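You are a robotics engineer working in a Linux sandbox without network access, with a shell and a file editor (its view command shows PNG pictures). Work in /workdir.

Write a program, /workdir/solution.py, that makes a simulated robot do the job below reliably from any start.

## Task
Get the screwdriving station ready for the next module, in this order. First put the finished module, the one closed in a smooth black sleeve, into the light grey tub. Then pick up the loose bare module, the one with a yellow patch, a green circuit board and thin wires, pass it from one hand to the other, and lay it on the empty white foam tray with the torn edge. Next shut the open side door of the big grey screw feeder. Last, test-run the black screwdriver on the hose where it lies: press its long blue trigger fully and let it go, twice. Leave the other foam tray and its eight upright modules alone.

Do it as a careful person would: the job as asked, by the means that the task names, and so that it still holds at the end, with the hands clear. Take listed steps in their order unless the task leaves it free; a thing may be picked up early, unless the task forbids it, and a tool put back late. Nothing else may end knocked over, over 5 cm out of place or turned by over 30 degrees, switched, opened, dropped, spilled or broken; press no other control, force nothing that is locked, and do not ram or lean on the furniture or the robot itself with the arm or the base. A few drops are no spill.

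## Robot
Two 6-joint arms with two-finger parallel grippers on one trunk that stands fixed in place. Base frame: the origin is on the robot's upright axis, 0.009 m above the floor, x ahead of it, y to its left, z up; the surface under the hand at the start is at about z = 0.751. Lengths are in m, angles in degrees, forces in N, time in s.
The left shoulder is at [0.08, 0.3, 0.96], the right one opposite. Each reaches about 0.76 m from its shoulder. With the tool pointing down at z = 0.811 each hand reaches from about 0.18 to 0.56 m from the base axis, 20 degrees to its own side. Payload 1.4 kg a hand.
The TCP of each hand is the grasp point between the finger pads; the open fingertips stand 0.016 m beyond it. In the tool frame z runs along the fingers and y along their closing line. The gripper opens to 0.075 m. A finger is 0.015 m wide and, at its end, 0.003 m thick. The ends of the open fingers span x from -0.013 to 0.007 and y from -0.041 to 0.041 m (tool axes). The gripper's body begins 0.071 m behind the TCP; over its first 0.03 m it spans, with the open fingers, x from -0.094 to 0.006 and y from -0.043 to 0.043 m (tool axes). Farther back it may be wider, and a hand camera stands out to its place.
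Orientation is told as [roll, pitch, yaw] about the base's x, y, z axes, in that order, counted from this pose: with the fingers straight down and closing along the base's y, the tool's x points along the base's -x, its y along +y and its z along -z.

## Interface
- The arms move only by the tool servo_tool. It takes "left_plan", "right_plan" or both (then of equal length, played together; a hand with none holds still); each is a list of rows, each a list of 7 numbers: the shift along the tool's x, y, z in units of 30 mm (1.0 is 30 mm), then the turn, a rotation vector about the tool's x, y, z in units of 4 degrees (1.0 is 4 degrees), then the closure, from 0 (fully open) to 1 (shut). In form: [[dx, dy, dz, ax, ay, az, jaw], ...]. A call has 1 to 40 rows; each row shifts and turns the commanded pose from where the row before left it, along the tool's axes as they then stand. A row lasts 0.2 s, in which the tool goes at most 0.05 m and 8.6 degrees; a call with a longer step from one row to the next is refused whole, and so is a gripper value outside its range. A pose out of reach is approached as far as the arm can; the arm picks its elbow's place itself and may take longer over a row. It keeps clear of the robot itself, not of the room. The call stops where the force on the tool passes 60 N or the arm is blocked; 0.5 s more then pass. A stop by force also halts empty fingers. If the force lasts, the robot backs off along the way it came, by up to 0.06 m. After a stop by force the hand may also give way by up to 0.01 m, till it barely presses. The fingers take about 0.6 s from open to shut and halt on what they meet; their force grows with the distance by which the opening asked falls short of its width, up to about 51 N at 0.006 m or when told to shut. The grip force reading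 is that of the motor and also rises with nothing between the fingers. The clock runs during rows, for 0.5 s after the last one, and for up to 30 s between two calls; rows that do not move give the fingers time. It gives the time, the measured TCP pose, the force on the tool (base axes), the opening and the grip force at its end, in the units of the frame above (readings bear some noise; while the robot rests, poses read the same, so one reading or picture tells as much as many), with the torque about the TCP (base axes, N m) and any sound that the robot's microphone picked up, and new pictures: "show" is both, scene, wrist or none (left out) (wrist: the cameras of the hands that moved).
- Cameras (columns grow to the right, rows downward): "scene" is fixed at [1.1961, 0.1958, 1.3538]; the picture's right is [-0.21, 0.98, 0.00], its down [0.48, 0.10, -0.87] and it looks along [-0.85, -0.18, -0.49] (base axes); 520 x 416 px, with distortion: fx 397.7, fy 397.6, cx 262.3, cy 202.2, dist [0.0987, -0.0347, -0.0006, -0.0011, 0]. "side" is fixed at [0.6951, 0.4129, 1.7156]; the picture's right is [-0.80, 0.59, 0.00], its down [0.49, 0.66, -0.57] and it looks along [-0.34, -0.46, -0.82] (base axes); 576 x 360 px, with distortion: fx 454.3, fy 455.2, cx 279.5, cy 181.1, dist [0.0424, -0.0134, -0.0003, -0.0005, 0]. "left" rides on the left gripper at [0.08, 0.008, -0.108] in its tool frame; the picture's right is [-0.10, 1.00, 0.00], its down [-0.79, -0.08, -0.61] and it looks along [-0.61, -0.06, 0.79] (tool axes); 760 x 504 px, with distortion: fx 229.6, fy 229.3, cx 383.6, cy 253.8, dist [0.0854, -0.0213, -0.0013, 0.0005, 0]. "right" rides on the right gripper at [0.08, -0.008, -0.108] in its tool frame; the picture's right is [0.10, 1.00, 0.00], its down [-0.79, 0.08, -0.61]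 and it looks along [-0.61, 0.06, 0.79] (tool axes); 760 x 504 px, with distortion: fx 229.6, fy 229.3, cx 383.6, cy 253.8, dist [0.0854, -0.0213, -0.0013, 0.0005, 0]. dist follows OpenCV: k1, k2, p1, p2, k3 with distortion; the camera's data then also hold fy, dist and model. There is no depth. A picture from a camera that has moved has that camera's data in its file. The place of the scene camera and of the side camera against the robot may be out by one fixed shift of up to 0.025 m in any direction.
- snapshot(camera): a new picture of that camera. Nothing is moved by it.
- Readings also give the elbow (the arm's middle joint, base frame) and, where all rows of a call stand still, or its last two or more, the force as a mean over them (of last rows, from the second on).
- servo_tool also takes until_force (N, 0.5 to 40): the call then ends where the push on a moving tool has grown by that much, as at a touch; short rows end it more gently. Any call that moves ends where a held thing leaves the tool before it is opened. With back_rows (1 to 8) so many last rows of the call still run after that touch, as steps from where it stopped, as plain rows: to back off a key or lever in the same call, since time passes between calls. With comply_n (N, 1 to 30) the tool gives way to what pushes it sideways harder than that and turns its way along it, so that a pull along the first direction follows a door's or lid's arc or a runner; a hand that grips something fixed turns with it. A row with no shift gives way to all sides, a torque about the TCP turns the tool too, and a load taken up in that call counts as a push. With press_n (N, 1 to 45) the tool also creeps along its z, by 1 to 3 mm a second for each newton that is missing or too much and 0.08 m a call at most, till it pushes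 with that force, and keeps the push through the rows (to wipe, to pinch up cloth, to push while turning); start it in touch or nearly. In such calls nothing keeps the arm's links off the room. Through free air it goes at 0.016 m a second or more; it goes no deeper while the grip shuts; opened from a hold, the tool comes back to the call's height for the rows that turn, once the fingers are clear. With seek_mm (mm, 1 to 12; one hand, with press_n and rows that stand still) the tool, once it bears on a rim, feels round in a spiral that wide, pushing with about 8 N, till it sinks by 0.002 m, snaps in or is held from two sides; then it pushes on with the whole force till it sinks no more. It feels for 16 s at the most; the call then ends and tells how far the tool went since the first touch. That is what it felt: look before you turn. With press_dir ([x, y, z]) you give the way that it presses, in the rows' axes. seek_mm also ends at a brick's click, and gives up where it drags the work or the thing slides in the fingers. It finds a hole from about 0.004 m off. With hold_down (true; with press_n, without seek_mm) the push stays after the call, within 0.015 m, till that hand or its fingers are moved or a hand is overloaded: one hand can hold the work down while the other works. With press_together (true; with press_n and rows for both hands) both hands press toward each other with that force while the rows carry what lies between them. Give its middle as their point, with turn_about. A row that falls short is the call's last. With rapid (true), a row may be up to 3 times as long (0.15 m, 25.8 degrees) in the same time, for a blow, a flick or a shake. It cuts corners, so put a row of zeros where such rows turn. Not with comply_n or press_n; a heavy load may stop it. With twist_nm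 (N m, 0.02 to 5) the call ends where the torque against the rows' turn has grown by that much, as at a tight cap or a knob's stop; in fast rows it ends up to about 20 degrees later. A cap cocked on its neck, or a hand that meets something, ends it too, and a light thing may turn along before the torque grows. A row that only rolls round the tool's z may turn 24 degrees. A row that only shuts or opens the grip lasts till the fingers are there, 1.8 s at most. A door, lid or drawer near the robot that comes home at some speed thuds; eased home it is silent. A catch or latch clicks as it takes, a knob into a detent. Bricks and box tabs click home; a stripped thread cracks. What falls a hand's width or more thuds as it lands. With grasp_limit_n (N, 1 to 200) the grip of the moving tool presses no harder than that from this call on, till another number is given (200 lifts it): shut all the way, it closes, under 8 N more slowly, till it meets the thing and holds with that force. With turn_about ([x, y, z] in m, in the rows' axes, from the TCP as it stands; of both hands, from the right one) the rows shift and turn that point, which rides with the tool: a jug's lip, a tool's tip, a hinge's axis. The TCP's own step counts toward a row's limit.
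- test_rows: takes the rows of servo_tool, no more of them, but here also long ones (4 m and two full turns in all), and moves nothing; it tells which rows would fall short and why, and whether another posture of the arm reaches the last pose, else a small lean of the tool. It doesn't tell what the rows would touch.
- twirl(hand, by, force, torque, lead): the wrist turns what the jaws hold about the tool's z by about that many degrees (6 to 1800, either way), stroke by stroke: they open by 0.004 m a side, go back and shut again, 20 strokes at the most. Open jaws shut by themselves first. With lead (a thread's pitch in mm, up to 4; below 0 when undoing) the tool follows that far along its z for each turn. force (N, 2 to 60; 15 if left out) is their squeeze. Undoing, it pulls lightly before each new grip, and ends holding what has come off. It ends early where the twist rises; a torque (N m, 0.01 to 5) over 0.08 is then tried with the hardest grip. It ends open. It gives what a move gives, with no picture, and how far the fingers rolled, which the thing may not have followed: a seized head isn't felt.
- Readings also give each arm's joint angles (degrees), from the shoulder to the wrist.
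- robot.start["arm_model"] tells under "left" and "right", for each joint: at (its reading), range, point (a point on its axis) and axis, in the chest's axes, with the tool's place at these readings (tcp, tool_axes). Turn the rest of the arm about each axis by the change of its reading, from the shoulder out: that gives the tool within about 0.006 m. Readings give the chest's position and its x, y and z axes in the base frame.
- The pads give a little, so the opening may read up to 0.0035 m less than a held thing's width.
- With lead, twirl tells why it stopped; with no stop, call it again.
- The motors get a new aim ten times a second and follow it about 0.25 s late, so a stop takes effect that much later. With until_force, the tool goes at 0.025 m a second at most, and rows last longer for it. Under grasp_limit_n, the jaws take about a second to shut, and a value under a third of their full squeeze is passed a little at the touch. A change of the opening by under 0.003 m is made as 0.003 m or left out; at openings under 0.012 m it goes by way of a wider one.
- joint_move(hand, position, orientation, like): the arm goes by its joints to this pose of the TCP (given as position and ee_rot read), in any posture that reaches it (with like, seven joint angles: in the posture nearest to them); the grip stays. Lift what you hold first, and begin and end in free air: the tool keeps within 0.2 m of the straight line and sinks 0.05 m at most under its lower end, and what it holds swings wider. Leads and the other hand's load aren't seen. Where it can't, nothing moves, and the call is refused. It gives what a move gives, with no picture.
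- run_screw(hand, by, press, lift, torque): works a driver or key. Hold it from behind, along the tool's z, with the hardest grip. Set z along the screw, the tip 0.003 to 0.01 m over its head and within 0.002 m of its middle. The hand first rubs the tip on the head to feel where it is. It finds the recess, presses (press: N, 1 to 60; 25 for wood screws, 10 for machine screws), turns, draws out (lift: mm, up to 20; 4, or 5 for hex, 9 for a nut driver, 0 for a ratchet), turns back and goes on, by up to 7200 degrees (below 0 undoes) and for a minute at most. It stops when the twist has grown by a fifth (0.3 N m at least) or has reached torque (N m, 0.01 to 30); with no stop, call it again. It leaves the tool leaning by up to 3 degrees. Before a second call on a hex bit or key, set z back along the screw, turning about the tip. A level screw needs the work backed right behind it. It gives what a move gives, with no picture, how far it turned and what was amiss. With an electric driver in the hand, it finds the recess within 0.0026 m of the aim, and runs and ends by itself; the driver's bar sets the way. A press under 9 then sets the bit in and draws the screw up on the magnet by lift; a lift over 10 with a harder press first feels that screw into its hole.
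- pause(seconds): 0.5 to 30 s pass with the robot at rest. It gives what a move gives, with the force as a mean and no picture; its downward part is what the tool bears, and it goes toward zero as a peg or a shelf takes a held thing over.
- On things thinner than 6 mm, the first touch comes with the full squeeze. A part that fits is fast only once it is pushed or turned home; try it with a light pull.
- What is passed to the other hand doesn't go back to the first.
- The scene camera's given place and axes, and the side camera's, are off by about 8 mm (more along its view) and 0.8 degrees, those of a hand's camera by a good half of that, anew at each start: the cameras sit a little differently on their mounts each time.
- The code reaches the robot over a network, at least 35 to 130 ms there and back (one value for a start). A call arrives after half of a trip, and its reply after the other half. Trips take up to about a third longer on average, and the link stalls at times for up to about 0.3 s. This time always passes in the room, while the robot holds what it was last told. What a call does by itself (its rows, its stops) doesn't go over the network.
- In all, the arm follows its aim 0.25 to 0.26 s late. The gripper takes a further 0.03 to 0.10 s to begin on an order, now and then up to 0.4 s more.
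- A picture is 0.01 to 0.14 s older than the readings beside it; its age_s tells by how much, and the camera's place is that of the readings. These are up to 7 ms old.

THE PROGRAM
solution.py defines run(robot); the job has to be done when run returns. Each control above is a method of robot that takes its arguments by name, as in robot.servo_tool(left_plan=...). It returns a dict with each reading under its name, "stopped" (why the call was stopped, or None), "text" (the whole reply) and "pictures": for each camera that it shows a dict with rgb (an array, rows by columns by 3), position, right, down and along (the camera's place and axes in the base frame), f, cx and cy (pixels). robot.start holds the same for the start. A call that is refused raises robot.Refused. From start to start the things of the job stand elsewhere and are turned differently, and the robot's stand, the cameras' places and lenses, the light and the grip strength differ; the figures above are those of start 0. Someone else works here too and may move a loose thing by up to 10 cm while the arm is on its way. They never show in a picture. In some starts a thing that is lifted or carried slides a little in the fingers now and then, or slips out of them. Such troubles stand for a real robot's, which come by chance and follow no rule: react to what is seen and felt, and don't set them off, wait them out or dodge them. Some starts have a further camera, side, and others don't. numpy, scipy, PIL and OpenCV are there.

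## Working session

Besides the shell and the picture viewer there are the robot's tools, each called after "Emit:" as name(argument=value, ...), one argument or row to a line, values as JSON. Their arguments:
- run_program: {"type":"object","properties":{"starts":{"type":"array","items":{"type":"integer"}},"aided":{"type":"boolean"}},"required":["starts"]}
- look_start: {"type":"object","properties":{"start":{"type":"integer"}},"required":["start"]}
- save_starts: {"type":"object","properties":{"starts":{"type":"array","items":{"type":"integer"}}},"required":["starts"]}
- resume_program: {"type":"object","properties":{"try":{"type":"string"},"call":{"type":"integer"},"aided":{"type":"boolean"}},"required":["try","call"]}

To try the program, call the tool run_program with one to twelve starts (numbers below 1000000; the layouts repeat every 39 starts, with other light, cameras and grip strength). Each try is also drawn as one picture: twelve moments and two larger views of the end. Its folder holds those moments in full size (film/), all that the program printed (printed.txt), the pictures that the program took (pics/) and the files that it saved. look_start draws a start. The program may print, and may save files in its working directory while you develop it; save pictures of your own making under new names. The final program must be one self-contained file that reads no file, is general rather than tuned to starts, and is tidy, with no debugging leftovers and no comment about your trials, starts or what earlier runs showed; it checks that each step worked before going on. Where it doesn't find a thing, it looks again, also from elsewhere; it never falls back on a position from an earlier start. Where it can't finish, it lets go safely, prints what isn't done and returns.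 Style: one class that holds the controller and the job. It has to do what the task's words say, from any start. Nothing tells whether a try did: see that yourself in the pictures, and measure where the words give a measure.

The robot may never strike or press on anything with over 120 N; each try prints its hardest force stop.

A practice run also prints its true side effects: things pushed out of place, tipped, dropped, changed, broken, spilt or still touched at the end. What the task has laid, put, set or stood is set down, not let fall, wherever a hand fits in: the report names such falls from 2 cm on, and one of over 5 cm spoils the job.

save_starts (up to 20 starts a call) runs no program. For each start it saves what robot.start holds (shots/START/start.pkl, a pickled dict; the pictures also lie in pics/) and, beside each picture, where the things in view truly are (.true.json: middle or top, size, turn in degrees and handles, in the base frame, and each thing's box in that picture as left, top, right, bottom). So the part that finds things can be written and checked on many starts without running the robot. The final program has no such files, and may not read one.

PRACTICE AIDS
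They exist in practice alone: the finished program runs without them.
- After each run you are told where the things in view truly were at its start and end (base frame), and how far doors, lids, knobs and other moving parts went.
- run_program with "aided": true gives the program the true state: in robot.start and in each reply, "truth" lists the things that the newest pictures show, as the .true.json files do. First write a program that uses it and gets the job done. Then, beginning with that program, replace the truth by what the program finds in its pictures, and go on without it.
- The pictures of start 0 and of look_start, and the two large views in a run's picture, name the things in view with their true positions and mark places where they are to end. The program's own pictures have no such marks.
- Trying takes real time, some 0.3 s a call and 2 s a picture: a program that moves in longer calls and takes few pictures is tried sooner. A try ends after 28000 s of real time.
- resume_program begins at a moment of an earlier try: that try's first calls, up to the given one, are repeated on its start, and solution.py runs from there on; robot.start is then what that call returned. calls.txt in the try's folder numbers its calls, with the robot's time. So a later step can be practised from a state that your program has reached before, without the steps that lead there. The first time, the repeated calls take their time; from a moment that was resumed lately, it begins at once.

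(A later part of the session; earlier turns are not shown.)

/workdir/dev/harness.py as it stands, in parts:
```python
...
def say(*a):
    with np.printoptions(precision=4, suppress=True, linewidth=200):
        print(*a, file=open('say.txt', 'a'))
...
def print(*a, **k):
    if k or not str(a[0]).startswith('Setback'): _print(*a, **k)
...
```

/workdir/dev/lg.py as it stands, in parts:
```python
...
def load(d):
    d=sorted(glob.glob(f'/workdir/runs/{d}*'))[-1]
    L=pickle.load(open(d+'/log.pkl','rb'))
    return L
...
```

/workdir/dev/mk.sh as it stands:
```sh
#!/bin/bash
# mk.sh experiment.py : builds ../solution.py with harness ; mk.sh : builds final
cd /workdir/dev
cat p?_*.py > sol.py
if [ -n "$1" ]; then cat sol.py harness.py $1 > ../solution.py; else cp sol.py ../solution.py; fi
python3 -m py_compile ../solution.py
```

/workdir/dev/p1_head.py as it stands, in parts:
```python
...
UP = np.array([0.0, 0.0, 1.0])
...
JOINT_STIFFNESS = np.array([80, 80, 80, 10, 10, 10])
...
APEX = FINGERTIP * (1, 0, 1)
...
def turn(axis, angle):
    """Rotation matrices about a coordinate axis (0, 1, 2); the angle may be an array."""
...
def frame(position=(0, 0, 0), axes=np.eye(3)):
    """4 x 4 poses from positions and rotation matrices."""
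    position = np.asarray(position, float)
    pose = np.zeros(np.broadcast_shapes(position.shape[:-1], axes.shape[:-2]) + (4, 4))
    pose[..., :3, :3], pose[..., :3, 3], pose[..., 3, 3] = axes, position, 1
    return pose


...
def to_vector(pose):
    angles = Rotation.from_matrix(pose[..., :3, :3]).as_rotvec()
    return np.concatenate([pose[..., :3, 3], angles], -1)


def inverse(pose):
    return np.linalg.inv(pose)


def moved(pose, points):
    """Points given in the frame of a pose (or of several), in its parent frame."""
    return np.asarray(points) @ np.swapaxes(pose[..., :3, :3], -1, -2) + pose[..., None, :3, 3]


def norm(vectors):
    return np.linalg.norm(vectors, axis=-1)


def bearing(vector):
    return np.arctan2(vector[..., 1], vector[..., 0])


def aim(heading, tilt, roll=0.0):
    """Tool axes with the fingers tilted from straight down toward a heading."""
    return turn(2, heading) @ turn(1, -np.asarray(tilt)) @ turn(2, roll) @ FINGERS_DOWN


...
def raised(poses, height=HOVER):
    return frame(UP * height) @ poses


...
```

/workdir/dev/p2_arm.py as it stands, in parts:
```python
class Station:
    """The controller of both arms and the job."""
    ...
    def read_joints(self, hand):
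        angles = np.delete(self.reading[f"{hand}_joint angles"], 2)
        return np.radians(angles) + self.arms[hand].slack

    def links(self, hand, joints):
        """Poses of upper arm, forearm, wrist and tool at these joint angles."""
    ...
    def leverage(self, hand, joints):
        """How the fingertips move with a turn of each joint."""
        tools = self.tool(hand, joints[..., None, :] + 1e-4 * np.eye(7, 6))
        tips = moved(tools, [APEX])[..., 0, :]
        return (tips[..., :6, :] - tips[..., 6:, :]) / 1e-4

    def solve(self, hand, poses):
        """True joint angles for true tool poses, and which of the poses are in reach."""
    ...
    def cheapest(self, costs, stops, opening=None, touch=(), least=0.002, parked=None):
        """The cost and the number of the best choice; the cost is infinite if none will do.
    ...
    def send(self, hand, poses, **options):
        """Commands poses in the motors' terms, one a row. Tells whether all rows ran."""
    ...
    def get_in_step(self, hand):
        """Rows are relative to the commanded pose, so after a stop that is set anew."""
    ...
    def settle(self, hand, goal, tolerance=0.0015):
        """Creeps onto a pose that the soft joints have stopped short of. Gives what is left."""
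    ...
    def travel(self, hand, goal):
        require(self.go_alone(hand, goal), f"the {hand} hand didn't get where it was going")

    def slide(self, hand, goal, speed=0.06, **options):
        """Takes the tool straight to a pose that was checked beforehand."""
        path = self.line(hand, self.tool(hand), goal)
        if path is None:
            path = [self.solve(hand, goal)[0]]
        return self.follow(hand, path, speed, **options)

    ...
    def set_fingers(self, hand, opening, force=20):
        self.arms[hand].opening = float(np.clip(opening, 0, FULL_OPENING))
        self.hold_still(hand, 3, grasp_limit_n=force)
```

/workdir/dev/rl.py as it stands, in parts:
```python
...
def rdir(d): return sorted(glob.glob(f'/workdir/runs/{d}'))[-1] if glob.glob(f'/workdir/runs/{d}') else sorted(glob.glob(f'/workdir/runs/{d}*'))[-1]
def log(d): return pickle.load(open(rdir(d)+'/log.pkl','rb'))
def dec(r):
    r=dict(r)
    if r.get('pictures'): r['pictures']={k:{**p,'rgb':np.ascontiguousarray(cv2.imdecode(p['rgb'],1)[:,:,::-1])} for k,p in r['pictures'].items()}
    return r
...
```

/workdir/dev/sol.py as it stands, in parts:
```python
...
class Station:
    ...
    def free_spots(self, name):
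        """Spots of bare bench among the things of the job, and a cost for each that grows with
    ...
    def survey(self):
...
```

```bash
cd /workdir/dev && python3 blk.py '013*' '014*' '012*' '016*' 2>&1 | cut -c1-130 | head -36; cat > tq.py <<'E'
from rl import *
D=rdir(sys.argv[1]);L=pickle.load(open(D+'/log.pkl','rb'));st=Station(SimpleNamespace(start=dec(L[0][1]),Refused=KeyError))
for i in range(int(sys.argv[2]),min(int(sys.argv[3]),len(L))):
    nm,r,kw,_=L[i]
    if nm!='servo_tool': continue
    h='left' if 'left_plan' in kw else 'right';st.reading=r;q=st.read_joints(h)
    T=st.links(h,q+1e-5*np.eye(7,6))[3];Jp=(T[:6,:3,3]-T[6,:3,3])/1e-5;Jr=Rotation.from_matrix(T[:6,:3,:3]@T[6,:3,:3].T).as_rotvec()/1e-5
    print(i,np.round(r[h+'_force']),(Jp@r[h+'_force']+Jr@r[h+'_torque']).round(1),{k:v for k,v in kw.items() if 'plan' not in k},(r['stopped'] or '')[20:200])
E
python3 tq.py 015_start10 60 110
```

```text
014_start10 113 n2 pos 0.223 rot 36 dq [10.  6. 21.] F [ 5.  2. 18.]  
013_start35 157 n2 pos 0.223 rot 35 dq [ 9.  5. 21.] F [ 5.  2. 17.]  
013_start10 289 n2 pos 0.225 rot 36 dq [ 9.  7. 20.] F [ 1.  0. 19.]  
014_start35 110 n2 pos 0.227 rot 36 dq [10.  5. 21.] F [ 1.  1. 20.]  
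013_start10 187 n2 pos 0.227 rot 36 dq [10.  5. 21.] F [ 3.  1. 20.]  
013_start10 238 n2 pos 0.228 rot 36 dq [ 9.  7. 20.] F [-2. -1. 20.]  
013_start10 333 n2 pos 0.228 rot 37 dq [ 9.  7. 21.] F [ 0.  1. 20.]  
013_start10 349 n2 pos 0.230 rot 37 dq [ 9.  6. 22.] F [-1. -2. 20.]  
013_start10 155 n2 pos 0.232 rot 37 dq [10.  5. 22.] F [-4. -2. 20.]  
014_start35 124 n3 pos 0.240 rot 37 dq [10.  6. 21.] F [ 1.  1. 19.]  
014_start35 97 n3 pos 0.240 rot 37 dq [10.  7. 21.] F [ 1. -0. 19.]  
014_start35 84 n2 pos 0.241 rot 38 dq [ 9.  8. 21.] F [ 2.  2. 20.]  
012_start2 266 n2 pos 0.015 rot 3 dq [ 5. -5. -2.] F [1. 1. 2.] row 2 (left hand): the force on the tool passed 
012_start2 162 n2 pos 0.016 rot 2 dq [ 4. -4. -1.] F [1. 2. 2.] row 2 (left hand): the force on the tool passed 
012_start2 188 n2 pos 0.016 rot 2 dq [ 5. -7.  0.] F [ 2. -1.  0.] row 2 (left hand): the force on the tool passed 
012_start2 214 n2 pos 0.016 rot 3 dq [ 5. -6. -1.] F [2. 1. 0.] row 2 (left hand): the force on the tool passed 
012_start2 240 n2 pos 0.017 rot 3 dq [ 5. -6. -1.] F [4. 1. 2.] row 2 (left hand): the force on the tool passed 
012_start2 280 n2 pos 0.113 rot 18 dq [ -0.  -3. -11.] F [1. 0. 0.] row 2 (left hand): the force on the tool passed 
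012_start2 255 n2 pos 0.119 rot 19 dq [ -0.  -3. -11.] F [ 5. -1. -0.] row 2 (left hand): the force on the tool passed 
012_start2 203 n2 pos 0.126 rot 20 dq [ -0.  -3. -12.] F [-9.  6. -0.] row 2 (left hand): the force on the tool passed 
014_start10 134 n2 pos 0.223 rot 36 dq [ 9.  7. 20.] F [-5. -2.  2.] row 2 (right hand): the force on the tool passe 
013_start5 199 n6 pos 0.233 rot 47 dq [13. 10. 21.] F [-4. -1.  2.] row 6 (right hand): the arm was blocked (hand o 
013_start5 329 n6 pos 0.246 rot 50 dq [13. 10. 24.] F [-7.  1. 13.] row 6 (right hand): the arm was blocked (hand o 
014_start35 59 n2 pos 0.247 rot 39 dq [10.  6. 22.] F [-13.  -4.   5.] row 2 (right hand): the arm was blocked (hand o 
014_start35 71 n2 pos 0.248 rot 39 dq [10.  7. 22.] F [-11.  -4.   4.] row 2 (right hand): the arm was blocked (hand o 
013_start35 187 n2 pos 0.248 rot 39 dq [10.  6. 22.] F [-13.  -3.   4.] row 2 (right hand): the arm was blocked (hand o 
014_start35 137 n2 pos 0.250 rot 40 dq [11.  7. 22.] F [-9. -3.  4.] row 2 (right hand): the arm was blocked (hand o 
013_start10 290 n2 pos 0.254 rot 41 dq [10.  9. 22.] F [-17.  -6.   6.] row 2 (right hand): the arm was blocked (hand o 
013_start35 158 n2 pos 0.258 rot 41 dq [10.  6. 24.] F [-13.  -5.   4.] row 2 (right hand): the arm was blocked (hand o 
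014_start10 65 n2 pos 0.263 rot 43 dq [11.  7. 25.] F [-16.  -4.   5.] row 2 (right hand): the arm was blocked (hand o 
014_start10 79 n2 pos 0.263 rot 42 dq [11.  8. 24.] F [-16.  -6.   5.] row 2 (right hand): the arm was blocked (hand o 
014_start35 111 n2 pos 0.271 rot 43 dq [11.  7. 25.] F [-11.  -2.   3.] row 2 (right hand): the force on the tool passe 
013_start29 189 n6 pos 0.284 rot 49 dq [12.  8. 28.] F [-10.  -3.   4.] row 6 (right hand): the arm was blocked (hand o 
014_start35 125 n2 pos 0.285 rot 45 dq [12.  8. 26.] F [-9. -3.  3.] row 2 (right hand): the arm was blocked (hand o 
013_start29 150 n6 pos 0.291 rot 49 dq [12.  9. 27.] F [-11.  -3.   3.] row 6 (right hand): the force on the tool passe 
60 [ 9.  2. -1.] [-0.2 -0.7 -1.6 -1.7  0.1 -0. ] {} 
61 [ 6.  1. -1.] [-0.5 -0.1 -0.8 -1.   0.2 -0. ] {} 
62 [-6. -2.  6.] [-0.3 -3.  -1.   0.2  0.  -0.1] {} 
63 [-0. -1. 11.] [-0.5 -7.3 -4.4 -1.6  0.1 -0. ] {} 
64 [-5. -1. 17.] [  0.5 -10.5  -5.8  -1.8  -0.2   0. ] {} 
65 [-5. -2. 20.] [ -0.5 -12.2  -6.9  -2.2   0.   -0.1] {} 
66 [-4. -0. 22.] [  0.6 -14.   -8.2  -2.9  -0.2   0. ] {} 
67 [-9. -2.  2.] [ 0.6  0.1  1.2  1.1 -0.1  0.1] {} ght hand): the arm was blocked (hand on something outside); the commanded pose is now the measured one
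68 [-10.  -3.   1.] [-0.1  0.5  1.3  1.8  0.  -0. ] {} 
70 [15.  5. -2.] [ 0.2 -0.9 -2.6 -2.7 -0.   0. ] {} 
71 [-4. -2. -1.] [-0.2  1.1  1.2  1.   0.   0. ] {} 
72 [-5. -2.  0.] [-0.   0.3  0.8  0.9  0.   0. ] {} 
73 [13.  4. -0.] [-0.2 -1.5 -2.7 -2.4  0.1 -0. ] {} 
74 [ 7.  2. -2.] [-0.2  0.1 -0.9 -1.1  0.1 -0. ] {} 
75 [-7. -2.  1.] [ 0.   0.5  1.3  1.3 -0.   0. ] {} 
76 [9. 3. 6.] [-0.  -5.2 -4.5 -2.7 -0.   0. ] {} 
77 [ 8.  1. 12.] [-0.8 -8.9 -6.7 -3.5  0.1 -0.1] {} 
78 [-5. -2. 17.] [ -0.3 -10.4  -5.7  -1.8   0.   -0. ] {} 
79 [ 2.  0. 18.] [ -0.2 -12.1  -7.8  -3.2   0.   -0. ] {} 
80 [-0. -0. 18.] [ -0.1 -12.   -7.3  -2.9  -0.    0. ] {} 
81 [-11.  -4.   3.] [-0.3 -0.7  1.   1.2  0.1 -0. ] {} ght hand): the arm was blocked (hand on something outside); the commanded pose is now the measured one
82 [-6. -3.  1.] [-0.5 -0.1  0.7  1.1  0.1 -0. ] {} 
84 [ 8.  2. -1.] [-0.3 -0.3 -1.2 -1.3  0.1 -0.1] {} 
85 [-4. -0. -1.] [ 0.8  1.3  1.3  0.9 -0.2  0. ] {} 
86 [8. 1. 0.] [-0.7 -1.  -1.6 -1.5  0.2 -0.1] {} 
87 [ 9.  2. -2.] [-0.6 -0.2 -1.3 -1.5  0.2 -0.1] {} 
88 [ 7.  1. -4.] [-0.8  1.4 -0.  -0.8  0.2 -0.1] {} 
89 [2. 0. 1.] [-0.4 -1.1 -0.9 -0.5  0.1 -0.1] {} 
90 [-2. -0.  5.] [ 0.3 -3.  -1.6 -0.5 -0.1  0. ] {'press_n': 36, 'press_dir': [np.float64(0.7535633923016378), np.float64(0.004589307704325016), np.float64(0.657359226023065)]} 
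91 [-8. -3. 11.] [-0.5 -6.  -2.8 -0.7  0.1  0. ] {'press_n': 36, 'press_dir': [np.float64(0.8241261886220155), np.float64(0.013838538087321411), np.float64(0.5662371588751091)]} 
92 [-5. -2. 28.] [ -0.6 -14.   -6.4  -0.1   0.2  -0. ] {'press_n': 36, 'press_dir': [np.float64(0.8957117602394132), np.float64(0.02249540097650178), np.float64(0.44406576033704614)]} 
93 [-9. -3. 36.] [ -0.5 -17.8  -7.9   0.1   0.3  -0. ] {'press_n': 36, 'press_dir': [np.float64(0.9048270524660196), np.float64(0.0207992203766931), np.float64(0.4252709695680825)]} 
94 [-9. -3. 38.] [ -0.4 -18.6  -8.3   0.3   0.2  -0. ] {'press_n': 36, 'press_dir': [np.float64(0.8972583696743285), np.float64(0.02079777369255309), np.float64(0.4410157260901243)]} 
96 [-6. -1. -1.] [ 0.2  1.5  1.6  1.2 -0.   0. ] {} 
```

```bash
cd /workdir/dev && python3 tq.py 013_start5 186 220 | cut -c1-110; python3 tq.py 013_start5 320 331 | cut -c1-110;  cat ../runs/015_start10/solution.py | sed -n '/^def main/,$p'
```

```text
186 [-3. -1.  0.] [-0.4  0.1  0.8  0.6  0.2 -0.1] {} 
187 [1. 0. 4.] [ 0.2 -1.7 -1.4 -0.5  0.   0.1] {} 
188 [1. 1. 6.] [ 0.4 -2.8 -2.2 -0.7  0.2  0. ] {} 
189 [ 1. -0.  9.] [-0.2 -3.8 -2.9 -0.9  0.6  0. ] {} 
190 [-2.  1. 11.] [ 0.2 -4.1 -2.1 -0.3  0.6 -0.1] {} 
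191 [-3. -1. 14.] [-0.3 -5.3 -2.8 -0.5  0.9 -0.1] {} 
192 [ 0.  0. 17.] [ 0.2 -7.  -4.8 -1.3  0.8  0. ] {} 
193 [-0.  0. 20.] [ 0.1 -8.  -5.3 -1.4  1.1 -0. ] {} 
194 [ 0. -0. 21.] [-0.2 -8.8 -6.  -1.7  1.3  0. ] {} 
195 [ 1.  0. 24.] [  0.3 -10.   -7.1  -2.1   1.2   0.1] {} 
196 [ 1. -0. 24.] [  0.  -10.1  -7.1  -2.1   1.4   0. ] {} 
197 [ 1. -1. 27.] [ -0.5 -11.4  -7.8  -2.2   1.8   0. ] {} 
198 [ 3. -0. 30.] [  0.  -12.9  -9.5  -3.    1.7   0.1] {} 
199 [-4. -1.  2.] [-0.5 -0.3  1.   0.8  0.4 -0.1] {} ght hand): the arm was blocked (hand on something outside
200 [3. 0. 2.] [ 0.1 -1.3 -1.6 -0.8  0.1  0.2] {} 
201 [ 4.  1. -3.] [ 0.5  0.8 -0.5 -0.8 -0.3  0.2] {} 
202 [3. 1. 2.] [ 0.4 -1.3 -1.6 -0.7 -0.   0.1] {} 
203 [5. 2. 2.] [ 1.  -1.7 -2.5 -1.3 -0.3  0.3] {} 
204 [2. 2. 7.] [ 0.8 -3.  -2.5 -0.8  0.   0.1] {} 
205 [-3. -0.  7.] [-0.1 -2.4 -0.7  0.3  0.5 -0.1] {} 
206 [ 1.  1. 12.] [ 0.3 -4.7 -3.2 -0.8  0.5 -0. ] {} 
207 [-3. -0. 13.] [-0.2 -4.6 -2.3 -0.1  0.9 -0.1] {} 
208 [-0.  1. 15.] [ 0.6 -6.  -3.9 -0.9  0.6 -0. ] {} 
209 [-1. -0. 18.] [-0.1 -6.9 -4.2 -0.8  1.1 -0.1] {} 
210 [-0.  1. 20.] [ 0.3 -8.1 -5.2 -1.1  1.   0. ] {} 
211 [-1. -0. 23.] [-0.2 -8.9 -5.6 -1.2  1.4  0. ] {} 
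212 [ 1.  1. 26.] [  0.4 -10.4  -7.   -1.7   1.4   0. ] {} 
213 [-2. -1. 26.] [ -0.4 -10.2  -6.2  -1.2   1.7  -0.1] {} 
214 [ 3.  0. 28.] [  0.1 -11.6  -8.3  -2.3   1.6   0.1] {} 
215 [ 3. -0. 31.] [ -0.1 -12.8  -9.   -2.4   1.9   0. ] {} 
216 [ 2. -0. 33.] [ -0.2 -13.5  -9.3  -2.5   2.1   0.1] {} 
217 [ 3.  1. 36.] [  0.4 -14.8 -10.5  -2.9   2.    0.1] {} 
218 [-9. -2.  2.] [-0.8  0.4  2.7  1.8  0.4 -0.3] {} 
219 [ 0.  1. -5.] [ 0.3  1.8  1.1  0.1 -0.4  0.1] {} 
320 [ 1.  2. 10.] [ 0.7 -4.3 -3.4 -1.2  0.4  0.1] {} 
321 [-1.  0. 13.] [-0.  -5.3 -3.4 -1.   0.9  0. ] {} 
322 [-0.  0. 16.] [ 0.1 -6.5 -4.5 -1.4  1.1  0. ] {} 
323 [ 0. -0. 19.] [-0.  -7.7 -5.3 -1.7  1.3  0. ] {} 
324 [ 0.  0. 21.] [ 0.  -8.7 -6.1 -1.9  1.5  0.1] {} 
325 [-1.  0. 22.] [-0.  -9.1 -5.9 -1.8  1.6  0.1] {} 
326 [ 2.  0. 24.] [  0.1 -10.4  -7.7  -2.7   1.7   0.2] {} 
327 [ 1. -0. 27.] [ -0.1 -11.1  -7.7  -2.5   1.9   0.1] {} 
328 [-1. -1. 30.] [ -0.5 -12.1  -8.   -2.5   2.2   0. ] {} 
329 [-7.  1. 13.] [ 0.3 -4.6 -1.4 -0.   1.1 -0.1] {} ght hand): the arm was blocked (hand on something outside
330 [-7. -1.  6.] [-0.7 -1.6  0.9  1.   0.7 -0.2] {} 
def main(self, rec):
    self.survey(); self.solids['door'] = [block(*DOOR_SWEEP, self.things["feeder"] @ HINGE)]
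    self.locate("screwdriver")
    heading, tilt, along = combinations(HEADINGS, np.radians(np.arange(0, 61, 2)), [0.027])
    spots = moved(self.things["screwdriver"], np.c_[along, 0 * along, 0 * along + 0.044])
    tools = frame(spots, aim(heading, tilt)) @ frame(-APEX)
    def costs(hand):
        q = self.solve(hand, tools)[0]
        return 60 * norm((self.links(hand, q)[2][:, :3, 3] - spots)[:, :2])
    cost, best, hand = min((*self.cheapest(costs(hand), [(hand, raised(tools, height)) for height in (-0.004, 0.04)], 0, ("screwdriver",)), hand) for hand in SIDE)
    say("plan", hand, round(cost, 2), np.degrees([heading[best], tilt[best]]), costs(hand)[best] / 60, np.degrees(self.solve(hand, tools[best])[0]))
    self.arms[hand].opening = 0.04
    self.travel(hand, raised(tools[best], 0.04))
    tool0 = self.confirm(hand, "screwdriver") @ tools[best]
    self.set_fingers(hand, 0, 10)
    D = self.things['screwdriver']
    def T(name='screwdriver trigger'):
        for _, r, _, _ in rec.log[::-1]:
            for t in r.get('truth', []):
                if t['name'] == name: return t
    h0 = np.array(T()['handles'][0])
    say('handle in own frame', moved(inverse(D), [h0]) * 1000)
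    for d, cap in ((-2, 3.2), (-2, 2.4), (-2, 0)):
        off = np.array(T()['handles'][0]) - h0; off[2] = 0
        tool = frame(D[:3, 1] * d / 1000 + off) @ tool0
        self.slide(hand, raised(tool, 0.008), 0.04)
        self.settle(hand, raised(tool, 0.008), 0.0012)
        self.slide(hand, raised(tool, -0.002), 0.02)
        at = lambda: (moved(inverse(D), moved(self.tool(hand), [APEX]) - off)[0] * 1000).round(0)
        rep = lambda f: say('  ', f, abs(T()['now']), at(), np.round(self.reading[hand + '_force']), (np.array(T()['handles'][0]) - h0) * 1000, (self.reading['stopped'] or '')[:70])
        joints, start = self.joints(hand), self.arms[hand].sent
        tips = moved(self.tool(hand, joints + 1e-4 * np.eye(7, 6)), [APEX])[:, 0]
        J = (tips[:6] - tips[6]) / 1e-4; way = -UP
        def bend(f):
            tq = J @ way * f; ex = (tq - tq.clip(-cap, cap))[3:5]
            aside = -np.linalg.lstsq((J - np.outer(J @ way, way))[3:5], ex, rcond=None)[0]
            return (tq + J @ aside) / JOINT_STIFFNESS, aside
        def lean(*forces):
            bent = self.tool(hand, joints + np.array([bend(f)[0] for f in forces]))
            return self.send(hand, bent @ inverse(self.tool(hand, joints)) @ start)
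        say(d, cap, at())
        if cap:
            for f in (6, 12, 18, 22, 26, 30, 34, 38, 42):
                ok = lean(f - 2, f)
                if f > 12: rep((f, round(float(norm(bend(f)[1])))))
                if not ok: break
            if ok: lean(*np.linspace(f, 0, 6))
        else:
            for k in range(5):
                self.reading = rec.servo_tool(**{hand + '_plan': [[0] * 6 + [1]] * 10}, press_n=36, press_dir=list(self.read_pose(hand)[:3, :3].T @ -UP))
                rep('p'); say('     ', self.reading['text'].splitlines()[-1][:200])
                if self.reading['stopped']: break
            self.arms[hand].in_step = False; self.get_in_step(hand)
        self.slide(hand, raised(tool, 0.03), 0.04); self.get_in_step(hand)
```

```bash
cd /workdir/dev && cat > x5.py <<'E'
def main(self, rec):
    self.survey()
    hand = 'right'
    spots, costs = self.free_spots('sleeved module')
    head = bearing(spots - self.arms[hand].base[:2])
    tools = frame(np.c_[spots, np.full(len(spots), self.bench)], aim(head, np.radians(44))) @ frame(-APEX)
    cost, best = self.cheapest(30 * abs(norm(spots - self.arms[hand].base[:2]) - .52), [(hand, raised(tools, z)) for z in (0, .04)], 0, ['bench'])
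    tool = tools[best]; say('plan', cost, np.degrees(self.solve(hand, tool)[0]))
    self.set_fingers(hand, 0, 10)
    self.travel(hand, raised(tool, 0.04))
    for mode, slant in (('plain', 0), ('plain', .3), ('one', 0), ('press', 0)):
        self.get_in_step(hand)
        self.slide(hand, raised(tool, 0.008), 0.04); self.settle(hand, raised(tool, 0.008))
        self.slide(hand, raised(tool, -0.002), 0.02)
        joints, start, t0 = self.joints(hand), self.arms[hand].sent, self.tool(hand)
        tq = self.leverage(hand, joints) @ (-UP + slant * turn(2, head[best])[:, 0])
        say(mode, slant, 'levers', tq)
        def lean(*forces, **k):
            bent = self.tool(hand, joints + np.outer(forces, tq / JOINT_STIFFNESS))
            ok = self.send(hand, bent @ inverse(t0) @ start, **k)
            e = to_vector(inverse(t0) @ bent[-1])
            say('  ', len(rec.log) - 1, max(forces), 'lead %.3f %.0f' % (norm(e[:3]), np.degrees(norm(e[3:]))), np.degrees(forces[-1] * tq / JOINT_STIFFNESS)[1:4].round(), 'dq', np.degrees(self.joints(hand) - joints)[1:4].round(1),
                ((moved(self.tool(hand), [APEX]) - moved(t0, [APEX]))[0] * 1000).round(), np.round(self.reading[hand + '_force']), (self.reading['stopped'] or '')[:60])
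            return ok
        if mode == 'plain':
            for f in range(8, 46, 4):
                ok = lean(f - 2, f, f, f)
                if not ok: break
            if ok: lean(*np.linspace(f, 0, 8))
        elif mode == 'one':
            lean(*np.linspace(3, 40, 13), 40, 40, *np.linspace(40, 3, 13))
        else:
            lean(*np.linspace(3, 21, 7))
            for f in range(24, 41, 4):
                d = self.arms[hand].sent[:3, :3].T @ -UP
                ok = lean(f - 2, f, press_n=f - 4, press_dir=[float(x) for x in d])
                if not ok: break
            if ok: lean(*np.linspace(f, 0, 8))
            self.arms[hand].in_step = False; self.get_in_step(hand)
        self.slide(hand, raised(tool, 0.03), 0.04)
E
./mk.sh x5.py
```

```text
(no output)
```

Emit:
run_program(
  starts=[10],
  aided=true,
)

```text
start 10: the program ran to its end; ended at 193 s after 98 calls; force stops 0; side effects: none; picture: runs/018_start10/film.png
truly, at the start (base frame, m): sleeved module middle [0.53, -0.074, 0.762], turned -14.0 degrees; pass tub middle [0.438, 0.268, 0.772], turned -52.0 degrees; electronics module middle [0.463, -0.024, 0.763], turned 64.0 degrees; torn foam tray middle [0.733, 0.276, 0.761], turned 63.0 degrees; separator door middle [0.79, 0.056, 0.968], turned to 40.0 degrees (shut 0.0, open 110.0); screwdriver trigger middle [0.708, -0.123, 0.796], turned to -0.0 degrees (shut 0.0, open 3.0); round sticker middle [0.487, 0.285, 0.754], turned 26.0 degrees; tape strip middle [0.501, 0.208, 0.754], turned -45.0 degrees; screwdriver direction switch middle [0.7, -0.184, 0.794], slid to -0.004 (shut -0.004, open 0.004); reject tub middle [0.31, 0.664, 0.772], turned -40.0 degrees; auto-feed screwdriver middle [0.7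, -0.058, 0.776], turned -94.0 degrees; clear screw tube middle [0.747, -0.076, 0.817]
truly, at the end (base frame, m): sleeved module middle [0.53, -0.074, 0.762], turned -14.0 degrees; pass tub middle [0.438, 0.268, 0.772], turned -52.0 degrees; electronics module middle [0.463, -0.024, 0.763], turned 64.0 degrees; torn foam tray middle [0.733, 0.276, 0.761], turned 63.0 degrees; separator door middle [0.79, 0.056, 0.968], turned to 40.0 degrees (shut 0.0, open 110.0); screwdriver trigger middle [0.708, -0.123, 0.796], turned to -0.0 degrees (shut 0.0, open 3.0); screwdriver direction switch middle [0.7, -0.184, 0.794], slid to -0.004 (shut -0.004, open 0.004); auto-feed screwdriver middle [0.7, -0.058, 0.776], turned -94.0 degrees; clear screw tube middle [0.747, -0.076, 0.817]; screwdriver hose bundle middle [0.822, -0.145, 0.761]; module holder middle [0.073, 0.589, 0.768], turned -41.0 degrees; reject tub middle [0.31, 0.664, 0.772], turned -40.0 degrees; tape strip middle [0.501, 0.208, 0.754], turned -45.0 degrees; module tester middle [0.144, 0.806, 0.796], turned -44.0 degrees; round sticker middle [0.487, 0.285, 0.754], turned 26.0 degrees; belt speed dial middle [0.361, 0.859, 0.928], turned to 0.0 degrees (shut -100.0, open 100.0)
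truly, parts that move: separator door turns from 0 (shut) to 110 (open) degrees: 40 at the start, 40 to 40 on the way, 40 at the end; screwdriver trigger turns from 0 (shut) to 3 (open) degrees: -0 at the start, -0 to -0 on the way, -0 at the end; screwdriver direction switch slides from -4 (shut) to 4 (open) mm: -4 at the start, -4 to -4 on the way, -4 at the end; tester power switch turns from -24 (shut) to 24 (open) degrees: -24 at the start, -24 to -24 on the way, -24 at the end; test button slides from 0 (shut) to 2 (open) mm: -0 at the start, -0 to -0 on the way, -0 at the end; belt speed dial turns from -100 (shut) to 100 (open) degrees: 0 at the start, 0 to 0 on the way, 0 at the end; tester lid turns from 0 (shut) to 105 (open) degrees: 105 at the start, 105 to 105 on the way, 105 at the end; belt stop button slides from 0 (shut) to 2 (open) mm: -0 at the start, -0 to -0 on the way, -0 at the end
```

```bash
cd /workdir/dev && cat ../runs/018*/say.txt
```

```text
plan 0.10579559909992028 [ 15.8577  43.9526 105.9888 -12.8735  90.0177   0.3301]
plain 0 levers [ 0.0015  0.4997  0.3203  0.1428 -0.0004 -0.0001]
   59 8 lead 0.066 11 [3. 2. 7.] dq [0.3 0.1 0.4] [-3. -1. -4.] [-2. -1. 10.] 
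   60 12 lead 0.099 17 [ 4.  3. 10.] dq [0.4 0.1 0.7] [-5. -1. -6.] [-1. -0. 12.] 
   61 16 lead 0.130 22 [ 6.  4. 13.] dq [0.4 0.3 0.6] [-6. -1. -7.] [-0.  0. 17.] 
   62 20 lead 0.161 28 [ 7.  5. 16.] dq [0.4 1.  0.1] [-9. -2. -9.] [-1. -0. 19.] 
   63 24 lead 0.191 34 [ 9.  6. 20.] dq [ 0.5  1.3 -0.3] [-10.  -2. -11.] [ 2.  1. 22.] 
   64 28 lead 0.220 39 [10.  6. 23.] dq [ 1.1  1.3 -0.2] [-12.  -2. -16.] [ 4.  0. 25.] 
   65 32 lead 0.248 45 [11.  7. 26.] dq [ 0.4  2.1 -5.1] [ 3.  2. -2.] [-5. -2.  5.] stopped in row 4 (right hand): the arm was blocked (hand on 
plain 0.3 levers [ 0.0008  0.4368  0.1988  0.075  -0.0004  0.    ]
   71 8 lead 0.045 7 [3. 1. 3.] dq [ 0.1  0.  -0. ] [-0. -0. -1.] [-3. -2. 10.] 
   72 12 lead 0.067 11 [4. 2. 5.] dq [ 0.2  0.2 -0.2] [-1. -0. -2.] [-4. -3. 14.] 
   73 16 lead 0.089 14 [5. 2. 7.] dq [ 0.2  0.4 -0.4] [-2. -0. -3.] [-4. -1. 17.] 
   74 20 lead 0.111 18 [6. 3. 9.] dq [ 0.3  0.5 -0.5] [-3. -0. -4.] [-5. -1. 20.] 
   75 24 lead 0.132 21 [ 8.  3. 10.] dq [ 0.3  0.8 -0.7] [-4. -1. -5.] [-7. -2. 24.] 
   76 28 lead 0.153 25 [ 9.  4. 12.] dq [ 0.8  1.  -0.8] [ -7.  -2. -10.] [-7. -2. 27.] 
   77 32 lead 0.174 28 [10.  5. 14.] dq [ 1.   1.2 -0.6] [ -9.  -2. -14.] [-8. -2. 30.] 
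   78 36 lead 0.194 32 [11.  5. 15.] dq [ 1.1  1.2 -0.6] [-10.  -3. -15.] [-6. -2. 32.] 
   79 40 lead 0.214 35 [13.  6. 17.] dq [ 1.2  1.2 -0.5] [-11.  -2. -16.] [-10.  -2.  37.] 
   80 44 lead 0.234 39 [14.  6. 19.] dq [ 1.2  1.2 -0.5] [-11.  -2. -16.] [-7. -2. 39.] 
   81 44.0 lead 0.000 0 [0. 0. 0.] dq [-0.1  0.5 -0.7] [-1.  0. -0.] [-6. -2.  1.] 
one 0 levers [ 0.0015  0.4991  0.3193  0.1409 -0.0008  0.    ]
   86 40.0 lead 0.025 4 [1. 1. 2.] dq [-1.2  4.1 -3.5] [-11.  -3.  -3.] [-18.  -5.  16.] stopped in row 15 (right hand): the arm was blocked (hand on
press 0 levers [ 0.0015  0.497   0.3173  0.1397 -0.0004 -0.    ]
   93 21.0 lead 0.166 29 [ 7.  5. 17.] dq [ 0.2  1.  -0.1] [-7. -2. -7.] [-0.  0. 23.] 
   94 24 lead 0.188 33 [ 9.  5. 19.] dq [ 0.3  1.3 -0.4] [-8. -2. -9.] [ 2.  1. 22.] 
   95 28 lead 0.217 39 [10.  6. 22.] dq [ 0.8  1.7 -0.9] [-11.  -2. -14.] [-0.  0. 24.] 
   96 32 lead 0.245 44 [11.  7. 26.] dq [-0.2  2.5 -6.3] [7. 3. 4.] [-5. -2.  5.] stopped in row 2 (right hand): the arm was blocked (hand on 
cpu 30.027002557000003
```

```bash
cd /workdir/dev
cat p4_see.py
```

```text
    # ---------------------------------------------------------------- finding things

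    def colour_cast(self, hand):
        """What grey looks like to a hand's camera."""
        pixels = np.vstack([view.rgb[::8, ::8][view.free[::8, ::8] > view.mat[::8, ::8]]
                            for view in self.views if view.hand == hand]).astype(np.float32)
        pixels = pixels[(pixels.min(1) > 30) & (pixels.max(1) < 245)]
        return np.median(pixels / pixels.mean(1, keepdims=True), 0)

    def evidence(self, view):
        """For each colour, a picture of how much the view speaks for it, from -100 to 100."""
        if view.evidence is None:
            rgb = cv2.GaussianBlur(view.rgb.astype(np.float32), (0, 0), 0.7)
            burnt_out = (rgb.min(2, keepdims=True) / 255) ** 8
            red, green, blue = cv2.split(rgb / self.colour_cast(view.hand) ** (1 - burnt_out) + 6)
            shade, greenness, blueness = np.log([red + green + blue, green / red, blue / red])
            mat = ((greenness > 0.1) & (green > 0.95 * blue) & (view.free > 0)).astype(np.float32)
            bright = np.clip((shade - surroundings(shade, mat)) / 0.5, -1, 1)
            coolness, warmth = np.log(blue / green), np.log(np.minimum(red, green) / blue)
            solid = 2 - 4.4 * greenness / np.maximum(surroundings(greenness, mat), 0.1)
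            solid = np.clip(np.maximum(solid, 20 * coolness), -1, 1)
            gloom = np.minimum(cv2.morphologyEx(shade, cv2.MORPH_BLACKHAT, np.ones((61, 61))), 1.1)
            black = np.minimum(5 * gloom - 4.5, cv2.erode(solid, np.ones((3, 3))))
            dot = cv2.GaussianBlur(gloom, (0, 0), 2.5) - cv2.GaussianBlur(gloom, (0, 0), 12)
            colours = {
                "solid": solid, "mat": -solid, "light": 0.6 * solid + 0.4 * bright,
                "dark": 0.7 * solid - 0.3 * bright,
                "dot": np.minimum(1.5 * dot, np.maximum(3 - 10 * blueness, 0)),
                "black": cv2.dilate(black, np.ones((7, 7))),
                "cream": np.min([(warmth - 0.07) / 0.07, solid, 2 * bright + 0.5], 0),
                "yellow": np.minimum((warmth - 0.5) / 0.3, solid),
                "blue": np.minimum(blueness / 0.15 - 2, 15 * coolness),
                "navy": np.minimum(blueness / 0.1 - 1.8, 15 * coolness)}
            view.evidence = {colour: (100 * np.clip(value, -1, 1) * view.free).astype(np.int8)
                             for colour, value in colours.items()}
        return view.evidence

    def overhead(self, views, colour, height):
        """The views' joint evidence of a colour at a height over the bench, on the grid."""
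        total, weights = 0, 0.02
        for view in views:
            both = np.dstack([self.evidence(view)[colour] / 100, view.free]).astype(np.float32)
            value, seen = cv2.split(self.from_above(view, both, height))
            rise = abs(view.pose[2, 3] - self.bench - height) + 0.05
            steep = rise / np.hypot(rise, norm(GRID - view.pose[:2, 3]))
            total, weights = total + steep * value, weights + steep * seen
        return total / weights

    @staticmethod
    def best_views(views, points, count=6):
        """Those of the views that show the points best."""
        worth = np.array([sample(view.free, project(view, points)[None]).mean() ** 2
                          / norm(points.mean(0) - view.pose[:3, 3]) for view in views])
        return [views[k] for k in np.argsort(-worth)[:count] if worth[k] > 0.1]

    def agreement(self, parts, views, poses):
        """For each pose and part: the evidence summed over what the views show of it, and that
        area. A nearer view counts for more."""
        found, shown = np.zeros((2, len(poses), len(parts)))
        for number, part in enumerate(parts):
            points = moved(poses, part.points)
            areas = part.areas @ np.swapaxes(poses[:, :3, :3], 1, 2)
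            for view in views:
                sight = view.pose[:3, 3] - points
                weight = np.maximum((areas * sight).sum(2), 0) / norm(sight) ** 3
                weight *= norm(view.pose[:3, 3] - points.mean((0, 1)))
                pixels = project(view, points)
                weight *= sample(view.free, pixels)
                values = sample(self.evidence(view)[part.colour].astype(np.int16), pixels)
                found[:, number] += (weight * values).sum(1) / 100
                shown[:, number] += weight.sum(1)
        return found, shown + 1e-9

    def likeness(self, part, views, pose):
        """How well the views show a part's colour where a pose puts it, from -1 to 1."""
        return np.divide(*self.agreement([part], views, pose[None])).item()

    def fit(self, parts, views, seeds, spread, rounds=12):
        """The pose near one of the seeds at which the parts agree best with the views, and how
        well. The spread gives the likely shifts along and turns about the base's axes."""
        origins, steps = np.arange(len(seeds)), np.zeros((len(seeds), 6))
        for size in np.geomspace(1, 0.03, rounds):
            picks = np.arange(max(100, 2 * len(origins))) % len(origins)
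            nudges = self.random.normal(0, size, (len(picks), 6)) * np.sign(spread)
            nudges[:len(origins)] = 0
            origins, steps = origins[picks], steps[picks] + nudges
            change, poses = from_vector(steps * spread), seeds[origins]
            poses = frame(poses[:, :3, 3] + change[:, :3, 3], (change @ poses)[:, :3, :3])
            found, shown = self.agreement(parts, views, poses)
            score = found.sum(1) / shown.sum(1).max()
            best = np.argsort(0.003 * (steps ** 2).sum(1) - score)[:12]
            origins, steps = origins[best], steps[best]
        return poses[best[0]], score[best[0]]

    def note(self, name, pose):
        """Remembers where a thing is, and that the arms must keep clear of it."""
        self.things[name] = pose
        self.solids[name] = [block(*box, pose) for box in SHAPES[name].boxes]

    def resting_poses(self, name, spot, face):
        """Poses, at all yaws, of a thing that lies on a face with its mark over a spot."""
        poses = frame(axes=turn(2, np.arange(0, 2 * np.pi, np.pi / 16)) @ face)
        marks = moved(poses, np.array([SHAPES[name].mark[1]]) / 1000)[:, 0]
        poses[:, :2, 3] = spot - marks[:, :2]
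        poses[:, 2, 3] = self.bench - moved(poses, corners(name))[..., 2].min(1)
        return poses

    def footprints(self, names):
        """The cells of the grid that these things cover."""
        covered = np.zeros(GRID.shape[:2], np.uint8)
        for name in names:
            outline = (moved(self.things[name], corners(name))[:, :2] - GRID[0, 0]) / PITCH
            cv2.fillConvexPoly(covered, cv2.convexHull(outline.astype(np.int32)), 1)
        return covered

    def map_clutter(self):
        """Maps all else on the bench: thin things like the hose are low, the others tall."""
        taken = (self.overhead(self.views, "solid", 0.011) > 0.55).astype(np.uint8)
        thick = cv2.morphologyEx(taken, cv2.MORPH_OPEN, np.ones((13, 13)))
        lumps, known = cv2.connectedComponents(thick)[1], self.footprints(self.things)
        tall = (lumps > 0) & ~np.isin(lumps, lumps[known > 0])
        low = cv2.erode(taken, np.ones((2, 2))) > cv2.dilate(known, np.ones((25, 25)))
        for name, cells, height in (("low clutter", low, 0.016), ("tall clutter", tall, 0.12)):
            distances = PITCH * cv2.distanceTransform(np.uint8(~cells), cv2.DIST_L2, 5)
            self.clutter[name] = distances, height

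    def recent_views(self, name):
        """The pictures taken since a thing last moved."""
        return self.views[self.moved_at[name]:]

    def find(self, name, tumbled=False):
        """Searches the mat for a thing. Tells whether it is there."""
        shape, views = SHAPES[name], self.recent_views(name)
        colour, mark, radius = shape.mark
        height = mark[2] / 1000 - corners(name)[:, 2].min()
        level, size = self.overhead(views, colour, height), radius / 1000
        response = (cv2.GaussianBlur(level, (0, 0), 0.5 * size / PITCH)
                    - cv2.GaussianBlur(level, (0, 0), 1.5 * size / PITCH))
        peaks = response == cv2.dilate(response, np.ones((15, 15)))
        if shape.ring:
            peaks &= self.footprints(set(self.things) - {name}) == 0
            peaks &= norm(GRID - self.things["screwdriver"][:2, 3]) < WORKPLACE_RADIUS
        if self.moved_at[name] and name in self.things:
            response += np.clip(1.2 - 6 * norm(GRID - self.things[name][:2, 3]), -0.3, 0.4)
        order = np.argsort(-response[peaks])[:5]
        faces = [np.eye(3)]
        if tumbled and name in HOLDERS:
            faces += [*turn(0, np.radians([90, 180, 270])), turn(1, -np.pi / 2)]
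        best = enough = 0.88
        for (spot, strength), face in product(zip(GRID[peaks][order], response[peaks][order]), faces):
            if 0.4 * strength + 1 < best or strength < 0.45:
                break
            seeds = self.resting_poses(name, spot, face)
            near = self.best_views(views, moved(seeds[0], shape.parts[0].points))
            spread = (size / 3, size / 3, 0, 0, 0, 0.12)
            pose, score = max((self.fit(shape.parts, near, half, spread)
                               for half in np.split(seeds, 2)), key=lambda found: found[1])
            merit = 0.4 * strength + score
            if face[2, 2] < 0.5:
                merit -= 0.1
            elif any(self.likeness(part, near, pose) < part.least for part in shape.parts):
                merit -= 0.5
            if shape.ring:
                ring = mat_around(pose, self.bench, shape.ring[0] / 1000, shape.ring[1])
                merit += self.likeness(ring, near, pose) - 1
            self.trace("cand", name, spot, round(strength, 2), round(score, 2), round(merit, 2))
            if merit > best:
                best = merit
                self.note(name, pose)
        return best > enough

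    def find_in_holder(self, name):
        """Searches for a module where it belongs, dark on the light ground."""
        holder, views = self.things[HOLDERS[name]], self.recent_views(name)
        floor, half = FLOORS[HOLDERS[name]]
        black = cv2.GaussianBlur(self.overhead(views, "black", floor + 0.011), (0, 0), 2)
        black[(abs((GRID - holder[:2, 3]) @ holder[:2, :2]) > half).any(2)] = -1
        black[norm(GRID - self.mark(name)[:2]) > 0.06] = -1
        self.trace("in holder", name, black.max())
        if black.max() < 0.1:
            return False
        seeds = self.resting_poses(name, GRID.reshape(-1, 2)[black.argmax()], np.eye(3))
        self.note(name, self.fit(SHAPES[name].parts, views[-4:], raised(seeds, floor),
                                 (0.005, 0.005, 0, 0, 0, 0.12))[0])
        return True

    def is_in_holder(self, name):
        """Tells whether a module lies well inside the place where it belongs."""
        floor, half = FLOORS[HOLDERS[name]]
        spot = moved(inverse(self.things[HOLDERS[name]]), [self.mark(name)])[0]
        return (abs(spot[:2]) < np.array(half) - 0.002).all() and spot[2] > floor

    def mark(self, name):
        return moved(self.things[name], np.array([SHAPES[name].mark[1]]) / 1000)[0]

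    def look_at(self, spot, side=UP, hands=tuple(SIDE)):
        """Looks at a spot from close by, if it can with a free hand: about from that side, and
        from another place than just before."""
        heading, tilt, roll, aside, distance = combinations(
            HEADINGS[::2], np.radians(np.arange(-10, 81, 15)), np.radians(np.arange(-100, 101, 50)),
            [-0.8, 0, 0.8], [0.2, 0.25, 0.31, 0.37, 0.46])
        axes = aim(heading, tilt, roll)
        sight = 0.27 * axes[:, :, 0] + aside[:, None] * axes[:, :, 1] - axes[:, :, 2]
        sight /= norm(sight)[:, None]
        tools = frame(spot + distance[:, None] * sight, axes) @ frame((-0.08, 0, 0.108))
        costs = 4 * distance + 2 * norm(sight - side / norm(side)) ** 2 + 0.2 * abs(aside)
        for view in self.views[-3:]:
            before = view.pose[:3, 3] - spot
            costs += 1.5 * np.exp(-(norm(sight - before / norm(before)) / 0.3) ** 2)
        costs = {hand: costs + 0.2 * norm(self.solve(hand, tools)[0] - self.joints(hand))
                 + 0.3 * self.arms[hand].parked + 2 * bool(self.arms[hand].load) for hand in hands}
        for _ in range(5):
            cost, best, hand = min((*self.cheapest(costs[hand], [(hand, tools)], least=0.025), hand)
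                                   for hand in hands)
            if cost < np.inf and self.go_alone(hand, tools[best]):
                return self.look(hand)
            costs[hand] += 3 * (norm(tools[:, :3, 3] - tools[best, :3, 3]) < 0.12)
        raise RuntimeError("there is no place to look from")

    def look_around(self, hand):
        """Looks out over the bench from a new posture close to the trunk."""
        x, y, z, heading, tilt = self.random.uniform((0.3, 0.05, 0.97, -0.6, 0.6),
                                                     (0.36, 0.3, 1.05, 0.4, 1.1))
        if self.go_alone(hand, frame((x, SIDE[hand] * y, z), aim(SIDE[hand] * heading, tilt))):
            self.look(hand)

    def is_well_seen(self, name):
        """Tells whether two pictures show a thing from close by and from above."""
        spot, count = self.mark(name), 0
        points = moved(self.things[name], SHAPES[name].parts[0].points)
        for view in self.recent_views(name):
            sight = view.pose[:3, 3] - spot
            shown = sample(view.free, project(view, points)[None])
            count += norm(sight) < min(0.39, 1.7 * sight[2]) and shown.mean() > 0.7
        return count >= 2

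    def locate(self, name, closely=True):
        """Finds a thing, with as many new looks from new places as that takes."""
        for looks in range(10):
            if closely and name in self.things and looks < 4 and not self.is_well_seen(name):
                self.look_at(self.mark(name))
                continue
            if name in HOLDERS and self.moved_at[name] and self.find_in_holder(name):
                return
            if self.recent_views(name) and self.find(name, self.moved_at[name] or looks > 3):
                if not closely or looks >= 3 or self.is_well_seen(name):
                    return
            elif name in self.things and looks % 3 == 2:
                self.look_at(self.mark(name))
            else:
                self.look_around(list(SIDE)[looks % 2])
        self.moved_at[name] = len(self.views)
        raise RuntimeError(f"the {name} is nowhere to be seen")

    def refine(self, name, views=None):
        """Fits a thing's place on its support anew, to the pictures that show it best."""
        parts, pose = SHAPES[name].parts, self.things[name]
        views = views or self.best_views(self.recent_views(name), moved(pose, parts[0].points), 4)
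        self.note(name, self.fit(parts, views, pose[None], (0.004, 0.004, 0, 0, 0, 0.06))[0])

    def confirm(self, hand, name):
        """Checks from above a thing that it is still in its place. Gives the small correction
        of that place that this closer look brings."""
        parts, known, views = SHAPES[name].parts, self.things[name], [self.look(hand)]
        pose, score = self.fit(parts, views, known[None], (0.005, 0.005, 0, 0, 0, 0.08))
        shift = norm(pose[:3, 3] - known[:3, 3])
        self.trace("confirm", name, round(score, 2), round(shift * 1000, 1), round(self.likeness(parts[0], views, known), 2))
        if score < 0.15 or shift > (0.015 if name in FLOORS else 0.007):
            self.moved_at[name] = len(self.views)
            raise RuntimeError(f"the {name} is not where it was")
        self.refine(name)
        return self.things[name] @ inverse(known)

    def see_door(self):
        """Looks at the feeder's side and gives the angle at which its door stands open."""
        feeder = self.things["feeder"]
        spot = moved(feeder, [(0.07, 0.03, 0.2)])[0]
        views = [self.look_at(spot, feeder[:3, :3] @ (slant, 1, 0.2)) for slant in (-0.3, 0.3)]
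        front = self.best_views(self.views[:-2], self.mark("feeder")[None], 3)
        self.refine("feeder", views + front)
        angles, along, height = combinations(np.radians(np.arange(-4, 100)),
                                             np.arange(-4, 5) * 0.002, np.arange(-2, 3) * 0.002)
        swings = frame(np.c_[along, 0 * along, height], turn(2, -angles))
        leaves = self.things["feeder"] @ HINGE @ swings
        found, shown = self.agreement([KNOB], views, leaves)
        scores = (found / np.maximum(shown, 0.5 * shown.max()))[:, 0]
        best = np.argmax(scores - 0.1 * angles)
        self.trace("door", np.degrees(angles[best]), along[best], height[best], scores[best], scores.reshape(-1, 45 * 8).max(1).round(2))
        require(scores[best] > 0.25, "the feeder's door is not to be seen")
        self.note("feeder", self.things["feeder"] @ frame((along[best], 0, 0)))
        self.solids["door"] = [block(*box, leaves[best]) for box in DOOR_BOXES]
        return angles[best]
```

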